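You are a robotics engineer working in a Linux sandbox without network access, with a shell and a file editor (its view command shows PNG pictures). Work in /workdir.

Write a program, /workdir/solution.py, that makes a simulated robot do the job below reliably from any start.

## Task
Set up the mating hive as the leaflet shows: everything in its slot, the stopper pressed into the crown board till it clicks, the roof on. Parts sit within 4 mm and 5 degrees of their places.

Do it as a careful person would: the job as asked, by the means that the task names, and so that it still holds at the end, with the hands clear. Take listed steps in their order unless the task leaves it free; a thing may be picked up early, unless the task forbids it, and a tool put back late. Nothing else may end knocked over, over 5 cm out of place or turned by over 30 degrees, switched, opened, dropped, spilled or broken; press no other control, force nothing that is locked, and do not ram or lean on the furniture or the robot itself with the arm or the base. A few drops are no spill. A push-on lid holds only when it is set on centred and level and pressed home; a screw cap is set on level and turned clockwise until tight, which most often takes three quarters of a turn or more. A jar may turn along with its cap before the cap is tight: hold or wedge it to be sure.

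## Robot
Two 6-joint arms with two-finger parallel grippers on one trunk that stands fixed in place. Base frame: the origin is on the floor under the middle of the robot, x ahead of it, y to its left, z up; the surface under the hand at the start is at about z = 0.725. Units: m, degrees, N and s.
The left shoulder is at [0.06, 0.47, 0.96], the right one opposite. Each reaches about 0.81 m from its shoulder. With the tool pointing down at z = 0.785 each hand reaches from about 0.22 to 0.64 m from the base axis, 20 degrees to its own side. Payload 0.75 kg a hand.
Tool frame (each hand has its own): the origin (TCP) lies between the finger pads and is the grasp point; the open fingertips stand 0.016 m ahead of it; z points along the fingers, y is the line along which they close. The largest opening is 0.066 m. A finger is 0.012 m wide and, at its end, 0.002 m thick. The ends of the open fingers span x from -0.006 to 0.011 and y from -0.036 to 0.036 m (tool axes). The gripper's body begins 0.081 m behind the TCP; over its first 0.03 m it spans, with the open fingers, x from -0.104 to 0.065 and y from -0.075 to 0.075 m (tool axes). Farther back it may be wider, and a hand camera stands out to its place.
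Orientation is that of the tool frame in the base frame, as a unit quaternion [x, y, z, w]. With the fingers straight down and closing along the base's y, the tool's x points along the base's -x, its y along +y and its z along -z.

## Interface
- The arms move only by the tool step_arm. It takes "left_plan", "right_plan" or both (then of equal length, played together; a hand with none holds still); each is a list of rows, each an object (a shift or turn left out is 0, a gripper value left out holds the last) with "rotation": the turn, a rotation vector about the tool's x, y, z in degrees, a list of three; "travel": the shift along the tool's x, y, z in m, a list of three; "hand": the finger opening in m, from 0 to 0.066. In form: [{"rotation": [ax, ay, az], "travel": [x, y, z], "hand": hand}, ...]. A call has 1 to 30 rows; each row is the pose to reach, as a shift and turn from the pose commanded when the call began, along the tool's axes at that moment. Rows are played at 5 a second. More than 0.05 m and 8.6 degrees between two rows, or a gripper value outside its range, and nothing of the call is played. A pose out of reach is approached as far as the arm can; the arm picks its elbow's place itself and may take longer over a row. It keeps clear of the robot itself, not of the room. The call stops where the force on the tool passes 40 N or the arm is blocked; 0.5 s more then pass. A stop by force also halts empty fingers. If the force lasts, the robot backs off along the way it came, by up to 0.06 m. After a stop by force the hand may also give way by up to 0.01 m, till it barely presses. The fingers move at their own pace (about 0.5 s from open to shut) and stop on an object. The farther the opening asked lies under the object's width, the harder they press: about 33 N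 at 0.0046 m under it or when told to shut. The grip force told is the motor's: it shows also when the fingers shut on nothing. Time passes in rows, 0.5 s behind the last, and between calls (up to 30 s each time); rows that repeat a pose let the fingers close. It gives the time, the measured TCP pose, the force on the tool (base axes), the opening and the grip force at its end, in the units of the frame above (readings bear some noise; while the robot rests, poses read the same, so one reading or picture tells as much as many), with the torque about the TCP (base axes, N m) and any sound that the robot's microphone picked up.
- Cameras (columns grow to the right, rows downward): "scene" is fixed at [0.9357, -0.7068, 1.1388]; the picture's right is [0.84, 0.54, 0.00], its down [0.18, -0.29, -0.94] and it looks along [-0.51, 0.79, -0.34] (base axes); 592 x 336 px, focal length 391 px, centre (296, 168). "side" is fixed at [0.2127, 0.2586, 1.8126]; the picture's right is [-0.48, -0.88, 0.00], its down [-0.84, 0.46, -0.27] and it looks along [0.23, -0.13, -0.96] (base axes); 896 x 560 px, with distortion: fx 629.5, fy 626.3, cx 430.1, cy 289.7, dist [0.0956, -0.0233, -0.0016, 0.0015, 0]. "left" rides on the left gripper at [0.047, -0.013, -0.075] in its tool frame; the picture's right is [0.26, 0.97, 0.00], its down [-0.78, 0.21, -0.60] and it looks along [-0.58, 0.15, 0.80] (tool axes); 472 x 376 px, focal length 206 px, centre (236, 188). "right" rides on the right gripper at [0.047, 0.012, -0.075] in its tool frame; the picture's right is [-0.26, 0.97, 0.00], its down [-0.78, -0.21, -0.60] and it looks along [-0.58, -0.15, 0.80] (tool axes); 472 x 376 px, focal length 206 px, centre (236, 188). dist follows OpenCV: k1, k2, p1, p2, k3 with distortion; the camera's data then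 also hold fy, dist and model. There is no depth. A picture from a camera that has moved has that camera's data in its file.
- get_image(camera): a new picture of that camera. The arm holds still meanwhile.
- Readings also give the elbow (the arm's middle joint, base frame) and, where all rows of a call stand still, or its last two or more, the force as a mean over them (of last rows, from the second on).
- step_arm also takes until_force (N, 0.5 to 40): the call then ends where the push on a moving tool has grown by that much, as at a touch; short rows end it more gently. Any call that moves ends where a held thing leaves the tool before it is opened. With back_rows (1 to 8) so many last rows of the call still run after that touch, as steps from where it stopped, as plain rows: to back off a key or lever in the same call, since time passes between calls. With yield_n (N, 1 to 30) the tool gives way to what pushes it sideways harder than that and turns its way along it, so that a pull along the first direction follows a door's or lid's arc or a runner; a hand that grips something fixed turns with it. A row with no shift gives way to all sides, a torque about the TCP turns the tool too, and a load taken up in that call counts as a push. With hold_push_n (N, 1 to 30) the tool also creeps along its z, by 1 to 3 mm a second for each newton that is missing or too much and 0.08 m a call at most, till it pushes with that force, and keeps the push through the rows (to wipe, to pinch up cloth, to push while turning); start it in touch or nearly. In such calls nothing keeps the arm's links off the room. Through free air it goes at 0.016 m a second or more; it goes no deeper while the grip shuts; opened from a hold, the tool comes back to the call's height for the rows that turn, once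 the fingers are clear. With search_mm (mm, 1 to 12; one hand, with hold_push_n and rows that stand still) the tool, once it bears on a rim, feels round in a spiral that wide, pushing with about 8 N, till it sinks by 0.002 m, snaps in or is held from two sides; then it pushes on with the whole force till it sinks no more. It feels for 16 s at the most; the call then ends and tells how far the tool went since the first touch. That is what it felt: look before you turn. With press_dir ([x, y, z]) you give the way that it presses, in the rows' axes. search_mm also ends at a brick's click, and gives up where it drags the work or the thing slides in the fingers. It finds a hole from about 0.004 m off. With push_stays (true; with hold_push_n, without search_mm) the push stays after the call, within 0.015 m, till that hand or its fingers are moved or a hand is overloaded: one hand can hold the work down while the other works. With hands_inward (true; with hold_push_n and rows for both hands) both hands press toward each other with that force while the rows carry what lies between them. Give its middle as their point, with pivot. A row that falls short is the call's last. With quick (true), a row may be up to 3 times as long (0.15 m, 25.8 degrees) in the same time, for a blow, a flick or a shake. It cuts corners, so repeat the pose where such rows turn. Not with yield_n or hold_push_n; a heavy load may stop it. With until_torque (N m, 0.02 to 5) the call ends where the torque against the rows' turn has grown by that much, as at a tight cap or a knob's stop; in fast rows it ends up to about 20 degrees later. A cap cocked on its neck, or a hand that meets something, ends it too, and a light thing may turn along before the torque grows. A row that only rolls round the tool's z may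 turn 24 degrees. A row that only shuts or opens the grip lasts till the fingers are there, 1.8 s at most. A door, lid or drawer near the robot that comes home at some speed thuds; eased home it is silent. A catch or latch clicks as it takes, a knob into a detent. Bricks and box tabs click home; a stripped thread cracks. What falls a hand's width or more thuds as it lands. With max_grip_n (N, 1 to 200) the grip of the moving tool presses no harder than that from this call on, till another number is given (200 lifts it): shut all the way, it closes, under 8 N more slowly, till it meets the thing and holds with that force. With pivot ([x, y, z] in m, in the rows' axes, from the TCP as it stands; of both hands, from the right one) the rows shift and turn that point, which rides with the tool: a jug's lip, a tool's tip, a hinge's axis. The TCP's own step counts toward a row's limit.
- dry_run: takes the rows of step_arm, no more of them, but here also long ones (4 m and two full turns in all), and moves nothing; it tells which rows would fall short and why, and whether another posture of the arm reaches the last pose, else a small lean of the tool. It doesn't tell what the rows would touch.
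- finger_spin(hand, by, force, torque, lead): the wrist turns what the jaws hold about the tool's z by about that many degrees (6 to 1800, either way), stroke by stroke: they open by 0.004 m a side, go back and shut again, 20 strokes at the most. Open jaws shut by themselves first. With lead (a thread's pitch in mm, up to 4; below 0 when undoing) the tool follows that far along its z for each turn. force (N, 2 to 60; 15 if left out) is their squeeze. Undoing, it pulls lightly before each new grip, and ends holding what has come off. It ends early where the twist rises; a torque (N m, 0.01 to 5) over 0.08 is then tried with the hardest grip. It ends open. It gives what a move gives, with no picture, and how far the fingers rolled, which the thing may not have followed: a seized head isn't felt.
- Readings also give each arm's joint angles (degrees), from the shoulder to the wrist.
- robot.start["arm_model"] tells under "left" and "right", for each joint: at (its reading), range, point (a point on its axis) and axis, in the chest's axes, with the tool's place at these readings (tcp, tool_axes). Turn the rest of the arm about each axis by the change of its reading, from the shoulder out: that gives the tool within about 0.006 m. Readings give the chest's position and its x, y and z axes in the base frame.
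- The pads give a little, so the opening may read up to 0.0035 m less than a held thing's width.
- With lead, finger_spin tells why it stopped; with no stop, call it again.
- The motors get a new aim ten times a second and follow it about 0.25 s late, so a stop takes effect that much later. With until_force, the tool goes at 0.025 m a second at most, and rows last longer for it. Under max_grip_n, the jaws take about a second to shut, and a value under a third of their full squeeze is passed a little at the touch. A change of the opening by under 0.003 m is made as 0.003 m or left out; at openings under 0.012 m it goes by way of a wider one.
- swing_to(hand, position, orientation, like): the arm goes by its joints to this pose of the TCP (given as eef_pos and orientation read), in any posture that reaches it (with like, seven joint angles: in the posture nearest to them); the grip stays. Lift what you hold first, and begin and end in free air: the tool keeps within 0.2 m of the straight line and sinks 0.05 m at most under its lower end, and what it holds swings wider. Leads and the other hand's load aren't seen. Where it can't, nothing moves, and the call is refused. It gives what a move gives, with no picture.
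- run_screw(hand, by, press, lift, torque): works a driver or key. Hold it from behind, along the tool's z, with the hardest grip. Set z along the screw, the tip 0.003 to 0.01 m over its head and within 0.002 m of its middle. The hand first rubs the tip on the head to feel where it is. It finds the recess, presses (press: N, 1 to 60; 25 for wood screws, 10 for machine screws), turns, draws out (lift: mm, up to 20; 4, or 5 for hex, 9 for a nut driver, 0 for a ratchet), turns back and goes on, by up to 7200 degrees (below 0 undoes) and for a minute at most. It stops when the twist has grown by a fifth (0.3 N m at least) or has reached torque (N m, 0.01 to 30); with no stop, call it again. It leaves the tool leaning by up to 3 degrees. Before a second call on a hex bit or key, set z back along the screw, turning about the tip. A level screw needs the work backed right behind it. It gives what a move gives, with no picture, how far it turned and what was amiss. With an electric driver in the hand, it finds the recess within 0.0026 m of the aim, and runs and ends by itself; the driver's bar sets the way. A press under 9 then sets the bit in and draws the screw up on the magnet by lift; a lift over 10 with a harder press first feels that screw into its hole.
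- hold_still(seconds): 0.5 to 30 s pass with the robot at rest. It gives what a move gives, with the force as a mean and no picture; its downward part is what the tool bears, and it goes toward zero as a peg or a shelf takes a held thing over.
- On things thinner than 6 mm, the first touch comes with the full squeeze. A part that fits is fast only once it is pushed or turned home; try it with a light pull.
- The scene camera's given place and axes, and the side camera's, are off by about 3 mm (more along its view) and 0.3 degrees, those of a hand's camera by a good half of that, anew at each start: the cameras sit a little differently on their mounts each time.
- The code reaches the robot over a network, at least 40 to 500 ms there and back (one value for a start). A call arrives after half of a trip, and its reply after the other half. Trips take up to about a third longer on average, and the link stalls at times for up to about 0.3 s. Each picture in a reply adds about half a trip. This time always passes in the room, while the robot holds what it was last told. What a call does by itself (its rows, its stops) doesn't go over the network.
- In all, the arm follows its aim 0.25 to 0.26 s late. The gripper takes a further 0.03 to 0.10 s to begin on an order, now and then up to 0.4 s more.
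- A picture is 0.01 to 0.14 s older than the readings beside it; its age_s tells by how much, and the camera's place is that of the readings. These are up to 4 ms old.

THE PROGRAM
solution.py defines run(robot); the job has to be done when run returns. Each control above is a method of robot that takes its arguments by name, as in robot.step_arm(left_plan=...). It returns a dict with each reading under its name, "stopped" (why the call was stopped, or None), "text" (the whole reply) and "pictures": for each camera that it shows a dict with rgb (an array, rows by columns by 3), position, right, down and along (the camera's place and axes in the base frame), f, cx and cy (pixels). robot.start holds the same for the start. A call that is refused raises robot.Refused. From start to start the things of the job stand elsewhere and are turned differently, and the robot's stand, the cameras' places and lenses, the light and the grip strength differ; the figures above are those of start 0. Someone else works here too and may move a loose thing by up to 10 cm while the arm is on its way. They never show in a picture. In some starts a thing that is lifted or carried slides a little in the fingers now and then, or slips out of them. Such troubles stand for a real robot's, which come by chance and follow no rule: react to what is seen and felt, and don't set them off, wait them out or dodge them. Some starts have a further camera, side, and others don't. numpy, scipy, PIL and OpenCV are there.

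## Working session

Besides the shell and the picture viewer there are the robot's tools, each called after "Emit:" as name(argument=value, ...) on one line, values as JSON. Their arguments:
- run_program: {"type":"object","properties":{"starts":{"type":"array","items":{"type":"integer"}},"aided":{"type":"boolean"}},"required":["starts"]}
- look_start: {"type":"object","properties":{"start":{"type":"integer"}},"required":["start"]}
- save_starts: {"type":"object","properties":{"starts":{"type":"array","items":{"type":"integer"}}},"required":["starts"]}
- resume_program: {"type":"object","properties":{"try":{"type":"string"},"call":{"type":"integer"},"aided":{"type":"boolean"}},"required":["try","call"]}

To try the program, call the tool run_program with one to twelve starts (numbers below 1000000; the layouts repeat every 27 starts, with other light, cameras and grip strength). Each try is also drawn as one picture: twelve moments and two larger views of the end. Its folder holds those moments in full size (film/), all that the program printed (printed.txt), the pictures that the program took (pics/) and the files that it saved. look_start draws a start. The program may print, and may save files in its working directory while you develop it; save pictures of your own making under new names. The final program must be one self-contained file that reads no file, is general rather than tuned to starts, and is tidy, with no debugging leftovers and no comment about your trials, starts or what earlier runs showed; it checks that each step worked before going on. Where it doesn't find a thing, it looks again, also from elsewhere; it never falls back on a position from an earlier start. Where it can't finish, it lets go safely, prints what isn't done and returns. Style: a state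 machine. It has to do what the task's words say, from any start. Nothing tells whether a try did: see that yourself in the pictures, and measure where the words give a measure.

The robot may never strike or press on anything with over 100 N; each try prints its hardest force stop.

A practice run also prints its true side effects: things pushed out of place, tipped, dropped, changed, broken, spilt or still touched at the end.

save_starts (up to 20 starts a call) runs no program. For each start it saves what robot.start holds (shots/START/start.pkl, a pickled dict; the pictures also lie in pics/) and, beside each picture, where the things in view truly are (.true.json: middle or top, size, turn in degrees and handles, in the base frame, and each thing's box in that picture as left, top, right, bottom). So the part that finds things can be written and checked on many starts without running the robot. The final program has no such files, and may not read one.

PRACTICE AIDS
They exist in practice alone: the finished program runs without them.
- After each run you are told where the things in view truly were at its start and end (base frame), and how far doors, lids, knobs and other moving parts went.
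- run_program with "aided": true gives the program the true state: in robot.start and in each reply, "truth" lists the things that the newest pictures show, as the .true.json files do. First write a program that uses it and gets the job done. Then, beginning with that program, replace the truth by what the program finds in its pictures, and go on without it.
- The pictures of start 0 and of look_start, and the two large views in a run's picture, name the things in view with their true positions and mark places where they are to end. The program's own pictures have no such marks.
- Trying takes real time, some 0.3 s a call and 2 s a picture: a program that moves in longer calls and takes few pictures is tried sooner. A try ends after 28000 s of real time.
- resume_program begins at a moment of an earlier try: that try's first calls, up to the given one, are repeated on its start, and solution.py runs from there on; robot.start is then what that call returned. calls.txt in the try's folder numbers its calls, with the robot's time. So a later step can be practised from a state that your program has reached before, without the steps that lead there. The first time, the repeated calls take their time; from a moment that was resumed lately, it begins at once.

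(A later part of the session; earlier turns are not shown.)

Emit:
run_program(starts=[3001,3013,3014,3015,3016,3017,3018,3019,3020,3021,3022,3023], aided=true)

```text
start 3001: the program ran to its end; ended at 1171 s after 572 calls; force stops 0; side effects: none; picture: runs/063_start3001/film.png
truly, at the start (base frame, m): mating hive middle [0.39, 0.046, 0.784], turned -74.0 degrees; fondant feeder middle [0.261, -0.139, 0.773], turned -81.0 degrees; comb frame middle [0.468, -0.153, 0.781], turned -102.0 degrees; comb frame middle [0.459, -0.196, 0.781], turned -102.0 degrees; comb frame middle [0.449, -0.239, 0.781], turned -102.0 degrees; comb frame middle [0.44, -0.282, 0.781], turned -102.0 degrees; queen excluder middle [0.431, -0.321, 0.786], turned -102.0 degrees; entrance slide middle [0.236, -0.269, 0.734], turned 172.0 degrees; crown board middle [0.551, 0.346, 0.736], turned -61.0 degrees; hive roof middle [0.32, 0.356, 0.758], turned 84.0 degrees; stopper middle [0.428, -0.425, 0.736], turned 171.0 degrees; slide holder middle [0.268, -0.293, 0.741], turned -22.0 degrees; frame holder middle [0.45, -0.234, 0.738], turned -102.0 degrees
truly, at the end (base frame, m): mating hive middle [0.362, -0.01, 0.784], turned -174.0 degrees; fondant feeder middle [0.283, -0.029, 0.785], turned 6.0 degrees; comb frame middle [0.379, -0.018, 0.793], turned -174.0 degrees; comb frame middle [0.343, -0.022, 0.793], turned 6.0 degrees; comb frame middle [0.413, -0.016, 0.793], turned -174.0 degrees; comb frame middle [0.447, -0.013, 0.793], turned -174.0 degrees; queen excluder middle [0.317, -0.025, 0.786], turned -174.0 degrees; entrance slide middle [0.395, 0.061, 0.765], turned -174.0 degrees; crown board middle [0.364, -0.02, 0.848], turned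 -174.0 degrees; hive roof middle [0.365, -0.021, 0.862], turned 6.0 degrees; stopper middle [0.364, -0.02, 0.848], turned -46.0 degrees; slide holder middle [0.268, -0.293, 0.741], turned -22.0 degrees; frame holder middle [0.45, -0.234, 0.738], turned -102.0 degrees
The hive is set up x1 |  572  1171s END placed ['slide', 'exclud', 'feeder', 'fr1', 'fr2', 'fr3', 'fr4', 'board', 'stoppe', 'roof'] real 1335s

start 3013: the program ran to its end; ended at 1338 s after 656 calls; force stops 0; side effects: none; picture: runs/063_start3013/film.png
truly, at the start (base frame, m): mating hive middle [0.454, 0.155, 0.784], turned -82.0 degrees; fondant feeder middle [0.305, 0.083, 0.773], turned 170.0 degrees; comb frame middle [0.463, -0.033, 0.781], turned -80.0 degrees; comb frame middle [0.471, -0.076, 0.781], turned -80.0 degrees; comb frame middle [0.479, -0.12, 0.781], turned -80.0 degrees; comb frame middle [0.487, -0.163, 0.781], turned -80.0 degrees; queen excluder middle [0.494, -0.202, 0.786], turned -80.0 degrees; entrance slide middle [0.262, -0.074, 0.73], turned -147.0 degrees; crown board middle [0.496, 0.462, 0.736], turned -106.0 degrees; hive roof middle [0.305, 0.46, 0.758], turned -86.0 degrees; stopper middle [0.294, -0.263, 0.736], turned 27.0 degrees; slide holder middle [0.31, -0.15, 0.741], turned 0.0 degrees; frame holder middle [0.478, -0.115, 0.738], turned -80.0 degrees; leaflet middle [0.725, 0.086, 0.858], turned -81.0 degrees
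truly, at the end (base frame, m): mating hive middle [0.434, 0.151, 0.784], turned -87.0 degrees; fondant feeder middle [0.45, 0.071, 0.785], turned -87.0 degrees; comb frame middle [0.445, 0.166, 0.793], turned -87.0 degrees; comb frame middle [0.447, 0.132, 0.793], turned -87.0 degrees; comb frame middle [0.444, 0.201, 0.793], turned -87.0 degrees; comb frame middle [0.44, 0.236, 0.793], turned 93.0 degrees; queen excluder middle [0.448, 0.105, 0.786], turned 93.0 degrees; entrance slide middle [0.365, 0.186, 0.765], turned -87.0 degrees; crown board middle [0.444, 0.152, 0.848], turned 93.0 degrees; hive roof middle [0.446, 0.151, 0.862], turned 93.0 degrees; stopper middle [0.444, 0.152, 0.848], turned -41.0 degrees; slide holder middle [0.31, -0.15, 0.741], turned 0.0 degrees
Trouble: not where it was: queen excluder x1; Trouble: not where it was: fondant feeder x1; Trouble: not where it was: mating hive x1; The hive is set up x1 |  656  1338s END placed ['slide', 'exclud', 'feeder', 'fr1', 'fr2', 'fr3', 'fr4', 'board', 'stoppe', 'roof'] real 1495s

start 3014: the program ran to its end; ended at 996 s after 544 calls; force stops 0; side effects: none; picture: runs/063_start3014/film.png
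truly, at the start (base frame, m): mating hive middle [0.373, -0.035, 0.784], turned -170.0 degrees; fondant feeder middle [0.261, -0.201, 0.773], turned -96.0 degrees; comb frame middle [0.498, -0.195, 0.781], turned -102.0 degrees; comb frame middle [0.489, -0.238, 0.781], turned -102.0 degrees; comb frame middle [0.479, -0.281, 0.781], turned -102.0 degrees; comb frame middle [0.47, -0.324, 0.781], turned -102.0 degrees; queen excluder middle [0.462, -0.363, 0.786], turned -102.0 degrees; entrance slide middle [0.44, -0.433, 0.73], turned -130.0 degrees; crown board middle [0.465, 0.207, 0.736], turned -104.0 degrees; hive roof middle [0.276, 0.276, 0.758], turned -92.0 degrees; stopper middle [0.232, -0.38, 0.736], turned -12.0 degrees; slide holder middle [0.31, -0.3, 0.741], turned 0.0 degrees; frame holder middle [0.48, -0.277, 0.738], turned -102.0 degrees; leaflet middle [0.724, -0.014, 0.858], turned -89.0 degrees
truly, at the end (base frame, m): mating hive middle [0.375, -0.036, 0.784], turned -171.0 degrees; fondant feeder middle [0.299, -0.059, 0.785], turned -171.0 degrees; comb frame middle [0.392, -0.046, 0.793], turned -171.0 degrees; comb frame middle [0.357, -0.05, 0.793], turned -171.0 degrees; comb frame middle [0.426, -0.04, 0.793], turned -171.0 degrees; comb frame middle [0.461, -0.034, 0.793], turned -171.0 degrees; queen excluder middle [0.332, -0.054, 0.786], turned -171.0 degrees; entrance slide middle [0.403, 0.037, 0.765], turned -171.0 degrees; crown board middle [0.378, -0.046, 0.848], turned 9.0 degrees; hive roof middle [0.378, -0.049, 0.862], turned -171.0 degrees; stopper middle [0.378, -0.046, 0.848], turned -34.0 degrees; slide holder middle [0.31, -0.3, 0.741], turned 0.0 degrees; frame holder middle [0.48, -0.277, 0.738], turned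 -102.0 degrees
Trouble: the right arm was stopped (stopped in row 9 (right hand): the x1; Trouble: the fingers met something on their way to the comb frame 1 x1; The hive is set up x1 |  544   996s END placed ['slide', 'exclud', 'feeder', 'fr1', 'fr2', 'fr3', 'fr4', 'board', 'stoppe', 'roof'] real 1190s

start 3015: the program ran to its end; ended at 958 s after 526 calls; force stops 0; side effects: none; picture: runs/063_start3015/film.png
truly, at the start (base frame, m): mating hive middle [0.338, 0.108, 0.784], turned -150.0 degrees; fondant feeder middle [0.494, -0.401, 0.773], turned 46.0 degrees; comb frame middle [0.453, -0.109, 0.781], turned -85.0 degrees; comb frame middle [0.457, -0.153, 0.781], turned -85.0 degrees; comb frame middle [0.461, -0.197, 0.781], turned -85.0 degrees; comb frame middle [0.465, -0.241, 0.781], turned -85.0 degrees; queen excluder middle [0.468, -0.28, 0.786], turned -85.0 degrees; entrance slide middle [0.3, -0.115, 0.73], turned 23.0 degrees; crown board middle [0.586, 0.379, 0.736], turned 23.0 degrees; hive roof middle [0.289, 0.396, 0.758], turned -81.0 degrees; stopper middle [0.613, -0.248, 0.736], turned -134.0 degrees; slide holder middle [0.31, -0.2, 0.741], turned 0.0 degrees; frame holder middle [0.461, -0.192, 0.738], turned -85.0 degrees; leaflet middle [0.706, 0.04, 0.858], turned -101.0 degrees
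truly, at the end (base frame, m): mating hive middle [0.34, 0.032, 0.784], turned 174.0 degrees; fondant feeder middle [0.26, 0.029, 0.785], turned 174.0 degrees; comb frame middle [0.353, 0.021, 0.793], turned -6.0 degrees; comb frame middle [0.32, 0.024, 0.793], turned -6.0 degrees; comb frame middle [0.389, 0.016, 0.793], turned -6.0 degrees; comb frame middle [0.423, 0.012, 0.793], turned 174.0 degrees; queen excluder middle [0.293, 0.026, 0.786], turned 174.0 degrees; entrance slide middle [0.387, 0.095, 0.765], turned 174.0 degrees; crown board middle [0.339, 0.021, 0.848], turned -6.0 degrees; hive roof middle [0.338, 0.021, 0.862], turned -6.0 degrees; stopper middle [0.339, 0.021, 0.848], turned -44.0 degrees; slide holder middle [0.31, -0.2, 0.741], turned 0.0 degrees; frame holder middle [0.461, -0.192, 0.738], turned -85.0 degrees
Trouble: not where it was: crown board x1; The hive is set up x1 |  526   958s END placed ['slide', 'exclud', 'feeder', 'fr1', 'fr2', 'fr3', 'fr4', 'board', 'stoppe', 'roof'] real 1132s

start 3016: the program ran to its end; ended at 1077 s after 518 calls; force stops 0; side effects: none; picture: runs/063_start3016/film.png
truly, at the start (base frame, m): mating hive middle [0.389, 0.005, 0.784], turned -13.0 degrees; fondant feeder middle [0.337, -0.197, 0.773], turned -84.0 degrees; comb frame middle [0.504, -0.181, 0.781], turned -93.0 degrees; comb frame middle [0.502, -0.225, 0.781], turned -93.0 degrees; comb frame middle [0.5, -0.269, 0.781], turned -93.0 degrees; comb frame middle [0.498, -0.313, 0.781], turned -93.0 degrees; queen excluder middle [0.496, -0.353, 0.786], turned -93.0 degrees; entrance slide middle [0.514, -0.42, 0.73], turned 157.0 degrees; crown board middle [0.464, 0.268, 0.736], turned -92.0 degrees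; hive roof middle [0.294, 0.303, 0.758], turned -97.0 degrees; stopper middle [0.327, -0.472, 0.736], turned -54.0 degrees; slide holder middle [0.31, -0.3, 0.741], turned 0.0 degrees; frame holder middle [0.5, -0.265, 0.738], turned -93.0 degrees
truly, at the end (base frame, m): mating hive middle [0.356, -0.007, 0.784], turned -48.0 degrees; fondant feeder middle [0.417, -0.058, 0.785], turned 132.0 degrees; comb frame middle [0.355, 0.012, 0.793], turned -48.0 degrees; comb frame middle [0.378, -0.015, 0.793], turned 132.0 degrees; comb frame middle [0.332, 0.038, 0.793], turned 132.0 degrees; comb frame middle [0.308, 0.063, 0.793], turned -48.0 degrees; queen excluder middle [0.395, -0.034, 0.786], turned 132.0 degrees; entrance slide middle [0.279, -0.023, 0.765], turned -48.0 degrees; crown board middle [0.364, 0.001, 0.848], turned -48.0 degrees; hive roof middle [0.363, -0.001, 0.862], turned -48.0 degrees; stopper middle [0.364, 0.001, 0.848], turned 55.0 degrees; slide holder middle [0.31, -0.3, 0.741], turned 0.0 degrees; frame holder middle [0.5, -0.265, 0.738], turned -93.0 degrees
The hive is set up x1 |  518  1077s END placed ['slide', 'exclud', 'feeder', 'fr1', 'fr2', 'fr3', 'fr4', 'board', 'stoppe', 'roof'] real 1180s

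start 3017: the program ran to its end; ended at 940 s after 523 calls; force stops 0; side effects: none; picture: runs/063_start3017/film.png
truly, at the start (base frame, m): mating hive middle [0.401, 0.111, 0.784], turned -88.0 degrees; fondant feeder middle [0.28, -0.083, 0.773], turned 108.0 degrees; comb frame middle [0.481, -0.134, 0.781], turned -92.0 degrees; comb frame middle [0.479, -0.178, 0.781], turned -92.0 degrees; comb frame middle [0.478, -0.222, 0.781], turned -92.0 degrees; comb frame middle [0.476, -0.266, 0.781], turned -92.0 degrees; queen excluder middle [0.474, -0.306, 0.786], turned -92.0 degrees; entrance slide middle [0.266, -0.303, 0.73], turned 43.0 degrees; crown board middle [0.559, 0.479, 0.736], turned 5.0 degrees; hive roof middle [0.316, 0.405, 0.758], turned -90.0 degrees; stopper middle [0.393, -0.431, 0.736], turned 89.0 degrees; slide holder middle [0.31, -0.2, 0.741], turned 0.0 degrees; frame holder middle [0.478, -0.218, 0.738], turned -92.0 degrees; leaflet middle [0.73, 0.069, 0.858], turned -77.0 degrees
truly, at the end (base frame, m): mating hive middle [0.36, 0.029, 0.784], turned -46.0 degrees; fondant feeder middle [0.423, -0.021, 0.785], turned 133.0 degrees; comb frame middle [0.358, 0.047, 0.793], turned -46.0 degrees; comb frame middle [0.382, 0.023, 0.793], turned -46.0 degrees; comb frame middle [0.334, 0.074, 0.793], turned -46.0 degrees; comb frame middle [0.309, 0.097, 0.793], turned -46.0 degrees; queen excluder middle [0.399, 0.003, 0.786], turned -46.0 degrees; entrance slide middle [0.284, 0.011, 0.765], turned -46.0 degrees; crown board middle [0.367, 0.036, 0.848], turned -46.0 degrees; hive roof middle [0.368, 0.036, 0.862], turned 134.0 degrees; stopper middle [0.367, 0.036, 0.848], turned -167.0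 degrees; slide holder middle [0.31, -0.2, 0.741], turned 0.0 degrees; frame holder middle [0.478, -0.218, 0.738], turned -92.0 degrees
The hive is set up x1 |  523   940s END placed ['slide', 'exclud', 'feeder', 'fr1', 'fr2', 'fr3', 'fr4', 'board', 'stoppe', 'roof'] real 1124s

start 3018: the program ran to its end; ended at 998 s after 540 calls; force stops 0; side effects: none; picture: runs/063_start3018/film.png
truly, at the start (base frame, m): mating hive middle [0.45, -0.002, 0.784], turned 57.0 degrees; fondant feeder middle [0.294, -0.208, 0.773], turned -99.0 degrees; comb frame middle [0.492, -0.233, 0.781], turned -109.0 degrees; comb frame middle [0.478, -0.274, 0.781], turned -109.0 degrees; comb frame middle [0.464, -0.316, 0.781], turned -109.0 degrees; comb frame middle [0.45, -0.357, 0.781], turned -109.0 degrees; queen excluder middle [0.437, -0.395, 0.786], turned -109.0 degrees; entrance slide middle [0.276, -0.117, 0.73], turned -103.0 degrees; crown board middle [0.555, 0.378, 0.736], turned -146.0 degrees; hive roof middle [0.312, 0.284, 0.758], turned -94.0 degrees; stopper middle [0.323, -0.387, 0.736], turned -96.0 degrees; frame holder middle [0.465, -0.311, 0.738], turned -109.0 degrees; slide holder middle [0.31, -0.3, 0.741], turned 0.0 degrees; leaflet middle [0.715, -0.076, 0.858], turned -85.0 degrees
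truly, at the end (base frame, m): mating hive middle [0.388, -0.005, 0.784], turned -52.0 degrees; fondant feeder middle [0.446, -0.062, 0.785], turned -52.0 degrees; comb frame middle [0.388, 0.015, 0.793], turned -52.0 degrees; comb frame middle [0.409, -0.014, 0.793], turned 128.0 degrees; comb frame middle [0.367, 0.041, 0.793], turned -52.0 degrees; comb frame middle [0.345, 0.069, 0.793], turned 127.0 degrees; queen excluder middle [0.425, -0.034, 0.786], turned 128.0 degrees; entrance slide middle [0.311, -0.015, 0.765], turned -52.0 degrees; crown board middle [0.396, 0.002, 0.848], turned -52.0 degrees; hive roof middle [0.396, 0.003, 0.862], turned -52.0 degrees; stopper middle [0.396, 0.002, 0.848], turned 1.0 degrees; slide holder middle [0.31, -0.3, 0.741], turned 0.0 degrees; frame holder middle [0.465, -0.311, 0.738], turned -109.0 degrees
The hive is set up x1 |  540   998s END placed ['slide', 'exclud', 'feeder', 'fr1', 'fr2', 'fr3', 'fr4', 'board', 'stoppe', 'roof'] real 1184s

start 3019: the program ran to its end; ended at 1179 s after 564 calls; force stops 0; side effects: none; picture: runs/063_start3019/film.png
truly, at the start (base frame, m): mating hive middle [0.482, 0.089, 0.784], turned 36.0 degrees; fondant feeder middle [0.386, -0.111, 0.773], turned -98.0 degrees; comb frame middle [0.586, -0.097, 0.781], turned -94.0 degrees; comb frame middle [0.583, -0.141, 0.781], turned -94.0 degrees; comb frame middle [0.58, -0.185, 0.781], turned -94.0 degrees; comb frame middle [0.578, -0.229, 0.781], turned -94.0 degrees; queen excluder middle [0.575, -0.269, 0.786], turned -94.0 degrees; entrance slide middle [0.543, -0.348, 0.73], turned -59.0 degrees; crown board middle [0.619, 0.407, 0.736], turned -100.0 degrees; hive roof middle [0.415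, 0.429, 0.758], turned -101.0 degrees; stopper middle [0.474, -0.384, 0.736], turned 26.0 degrees
truly, at the end (base frame, m): mating hive middle [0.428, 0.071, 0.784], turned 178.0 degrees; fondant feeder middle [0.348, 0.063, 0.785], turned 177.0 degrees; comb frame middle [0.443, 0.06, 0.793], turned -2.0 degrees; comb frame middle [0.408, 0.062, 0.793], turned -2.0 degrees; comb frame middle [0.478, 0.059, 0.793], turned -2.0 degrees; comb frame middle [0.513, 0.057, 0.793], turned -3.0 degrees; queen excluder middle [0.381, 0.063, 0.786], turned -2.0 degrees; entrance slide middle [0.47, 0.137, 0.765], turned 178.0 degrees; crown board middle [0.428, 0.06, 0.848], turned 178.0 degrees; hive roof middle [0.428, 0.06, 0.862], turned 178.0 degrees; stopper middle [0.428, 0.06, 0.848], turned -69.0 degrees; slide holder middle [0.41, -0.2, 0.741], turned 0.0 degrees
The hive is set up x1 |  564  1179s END placed ['slide', 'exclud', 'feeder', 'fr1', 'fr2', 'fr3', 'fr4', 'board', 'stoppe', 'roof'] real 1272s

start 3020: the program ran to its end; ended at 1156 s after 555 calls; force stops 0; side effects: none; picture: runs/063_start3020/film.png
truly, at the start (base frame, m): mating hive middle [0.412, -0.015, 0.784], turned -98.0 degrees; fondant feeder middle [0.231, -0.092, 0.773], turned -163.0 degrees; comb frame middle [0.439, -0.185, 0.781], turned -90.0 degrees; comb frame middle [0.44, -0.229, 0.781], turned -90.0 degrees; comb frame middle [0.44, -0.273, 0.781], turned -90.0 degrees; comb frame middle [0.44, -0.317, 0.781], turned -90.0 degrees; queen excluder middle [0.44, -0.357, 0.786], turned -90.0 degrees; entrance slide middle [0.281, -0.43, 0.73], turned 148.0 degrees; crown board middle [0.494, 0.31, 0.736], turned -85.0 degrees; hive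 roof middle [0.302, 0.283, 0.758], turned -78.0 degrees; stopper middle [0.471, -0.411, 0.736], turned -160.0 degrees; slide holder middle [0.31, -0.3, 0.741], turned 0.0 degrees; frame holder middle [0.44, -0.269, 0.738], turned -90.0 degrees; leaflet middle [0.731, -0.058, 0.858], turned -81.0 degrees
truly, at the end (base frame, m): mating hive middle [0.361, -0.029, 0.784], turned -73.0 degrees; fondant feeder middle [0.395, -0.102, 0.785], turned 107.0 degrees; comb frame middle [0.368, -0.012, 0.793], turned -73.0 degrees; comb frame middle [0.378, -0.044, 0.793], turned -73.0 degrees; comb frame middle [0.358, 0.022, 0.793], turned -73.0 degrees; comb frame middle [0.348, 0.055, 0.793], turned -73.0 degrees; queen excluder middle [0.385, -0.07, 0.786], turned -73.0 degrees; entrance slide middle [0.285, -0.01, 0.765], turned -73.0 degrees; crown board middle [0.373, -0.025, 0.848], turned 107.0 degrees; hive roof middle [0.373, -0.028, 0.862], turned 107.0 degrees; stopper middle [0.373, -0.025, 0.848], turned 60.0 degrees; slide holder middle [0.31, -0.3, 0.741], turned 0.0 degrees; frame holder middle [0.44, -0.269, 0.738], turned -90.0 degrees
Trouble: not where it was: mating hive x2; The hive is set up x1 |  555  1156s END placed ['slide', 'exclud', 'feeder', 'fr1', 'fr2', 'fr3', 'fr4', 'board', 'stoppe', 'roof'] real 1308s

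start 3021: the program ran to its end; ended at 1012 s after 532 calls; force stops 0; side effects: none; picture: runs/063_start3021/film.png
truly, at the start (base frame, m): mating hive middle [0.427, 0.01, 0.784], turned 0.0 degrees; fondant feeder middle [0.367, -0.224, 0.773], turned -12.0 degrees; comb frame middle [0.479, -0.279, 0.781], turned -90.0 degrees; comb frame middle [0.479, -0.323, 0.781], turned -90.0 degrees; comb frame middle [0.479, -0.367, 0.781], turned -90.0 degrees; comb frame middle [0.48, -0.411, 0.781], turned -90.0 degrees; queen excluder middle [0.48, -0.451, 0.786], turned -90.0 degrees; entrance slide middle [0.297, -0.506, 0.73], turned -92.0 degrees; crown board middle [0.524, 0.258, 0.736], turned -93.0 degrees; hive roof middle [0.301, 0.276, 0.758], turned -100.0 degrees; stopper middle [0.46, -0.19, 0.736], turned 144.0 degrees; frame holder middle [0.479, -0.363, 0.738], turned -90.0 degrees; slide holder middle [0.31, -0.35, 0.741], turned 0.0 degrees; leaflet middle [0.725, -0.096, 0.858], turned -86.0 degrees
truly, at the end (base frame, m): mating hive middle [0.351, -0.028, 0.784], turned 155.0 degrees; fondant feeder middle [0.274, -0.006, 0.785], turned 156.0 degrees; comb frame middle [0.361, -0.045, 0.793], turned 155.0 degrees; comb frame middle [0.328, -0.029, 0.793], turned -25.0 degrees; comb frame middle [0.391, -0.059, 0.793], turned -25.0 degrees; comb frame middle [0.425, -0.073, 0.793], turned -25.0 degrees; queen excluder middle [0.304, -0.019, 0.786], turned -24.0 degrees; entrance slide middle [0.416, 0.016, 0.765], turned 155.0 degrees; crown board middle [0.347, -0.039, 0.848], turned 155.0 degrees; hive roof middle [0.348, -0.038, 0.862], turned -24.0 degrees; stopper middle [0.347, -0.039, 0.848], turned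 -85.0 degrees; slide holder middle [0.31, -0.35, 0.741], turned 0.0 degrees; frame holder middle [0.479, -0.363, 0.738], turned -90.0 degrees
The hive is set up x1 |  532  1012s END placed ['slide', 'exclud', 'feeder', 'fr1', 'fr2', 'fr3', 'fr4', 'board', 'stoppe', 'roof'] real 1181s

start 3022: the program ran to its end; ended at 1000 s after 536 calls; force stops 0; side effects: none; picture: runs/063_start3022/film.png
truly, at the start (base frame, m): mating hive middle [0.399, 0.02, 0.784], turned -174.0 degrees; fondant feeder middle [0.25, -0.125, 0.773], turned -103.0 degrees; comb frame middle [0.49, -0.119, 0.781], turned -87.0 degrees; comb frame middle [0.492, -0.163, 0.781], turned -87.0 degrees; comb frame middle [0.495, -0.207, 0.781], turned -87.0 degrees; comb frame middle [0.498, -0.251, 0.781], turned -87.0 degrees; queen excluder middle [0.5, -0.29, 0.786], turned -87.0 degrees; entrance slide middle [0.402, -0.399, 0.73], turned 126.0 degrees; crown board middle [0.468, 0.314, 0.736], turned 92.0 degrees; hive roof middle [0.293, 0.258, 0.758], turned 89.0 degrees; stopper middle [0.284, -0.342, 0.736], turned -33.0 degrees; slide holder middle [0.31, -0.25, 0.741], turned 0.0 degrees; frame holder middle [0.495, -0.202, 0.738], turned -87.0 degrees; leaflet middle [0.701, 0.178, 0.858], turned -75.0 degrees; syrup bottle middle [0.79, -0.48, 0.855], turned -78.0 degrees
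truly, at the end (base frame, m): mating hive middle [0.401, 0.021, 0.784], turned -173.0 degrees; fondant feeder middle [0.323, 0.002, 0.785], turned 6.0 degrees; comb frame middle [0.417, 0.013, 0.793], turned 7.0 degrees; comb frame middle [0.382, 0.008, 0.793], turned 6.0 degrees; comb frame middle [0.451, 0.015, 0.793], turned 7.0 degrees; comb frame middle [0.486, 0.019, 0.793], turned 7.0 degrees; queen excluder middle [0.356, 0.005, 0.786], turned 7.0 degrees; entrance slide middle [0.432, 0.092, 0.765], turned -173.0 degrees; crown board middle [0.402, 0.011, 0.848], turned 7.0 degrees; hive roof middle [0.402, 0.011, 0.862], turned -174.0 degrees; stopper middle [0.402, 0.011, 0.848], turned 84.0 degrees; slide holder middle [0.31, -0.25, 0.741], turned 0.0 degrees; frame holder middle [0.495, -0.202, 0.738], turned -87.0 degrees
The hive is set up x1 |  536  1000s END placed ['slide', 'exclud', 'feeder', 'fr1', 'fr2', 'fr3', 'fr4', 'board', 'stoppe', 'roof'] real 1156s

start 3023: the program ran to its end; ended at 1503 s after 615 calls; force stops 0; side effects: none; picture: runs/063_start3023/film.png
truly, at the start (base frame, m): mating hive middle [0.496, -0.024, 0.784], turned 88.0 degrees; fondant feeder middle [0.312, 0.008, 0.773], turned -32.0 degrees; comb frame middle [0.523, -0.186, 0.781], turned -88.0 degrees; comb frame middle [0.525, -0.23, 0.781], turned -88.0 degrees; comb frame middle [0.526, -0.274, 0.781], turned -88.0 degrees; comb frame middle [0.528, -0.318, 0.781], turned -88.0 degrees; queen excluder middle [0.529, -0.358, 0.786], turned -88.0 degrees; entrance slide middle [0.584, -0.415, 0.73], turned 133.0 degrees; crown board middle [0.639, 0.326, 0.736], turned 92.0 degrees; hive roof middle [0.328, 0.301, 0.758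], turned -87.0 degrees; stopper middle [0.384, -0.426, 0.736], turned 75.0 degrees; slide holder middle [0.36, -0.3, 0.741], turned 0.0 degrees; frame holder middle [0.526, -0.27, 0.738], turned -88.0 degrees
truly, at the end (base frame, m): mating hive middle [0.499, 0.009, 0.784], turned 170.0 degrees; fondant feeder middle [0.42, 0.011, 0.785], turned -9.0 degrees; comb frame middle [0.513, -0.004, 0.793], turned -10.0 degrees; comb frame middle [0.479, 0.002, 0.793], turned -10.0 degrees; comb frame middle [0.547, -0.01, 0.793], turned -9.0 degrees; comb frame middle [0.528, -0.318, 0.781], turned -88.0 degrees; queen excluder middle [0.452, 0.007, 0.786], turned -10.0 degrees; entrance slide middle [0.551, 0.068, 0.765], turned 170.0 degrees; crown board middle [0.639, 0.326, 0.736], turned 92.0 degrees; hive roof middle [0.328, 0.301, 0.758], turned -87.0 degrees; stopper middle [0.384, -0.426, 0.736], turned 75.0 degrees; slide holder middle [0.36, -0.3, 0.741], turned 0.0 degrees; frame holder middle [0.526, -0.27, 0.738], turned -88.0 degrees
Trouble: no way to take the comb frame 4 x37; Not done: comb frame 4, crown board, stopper, hive roof x1 |  615  1503s END placed ['slide', 'exclud', 'feeder', 'fr1', 'fr2', 'fr3'] real 1500s
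```

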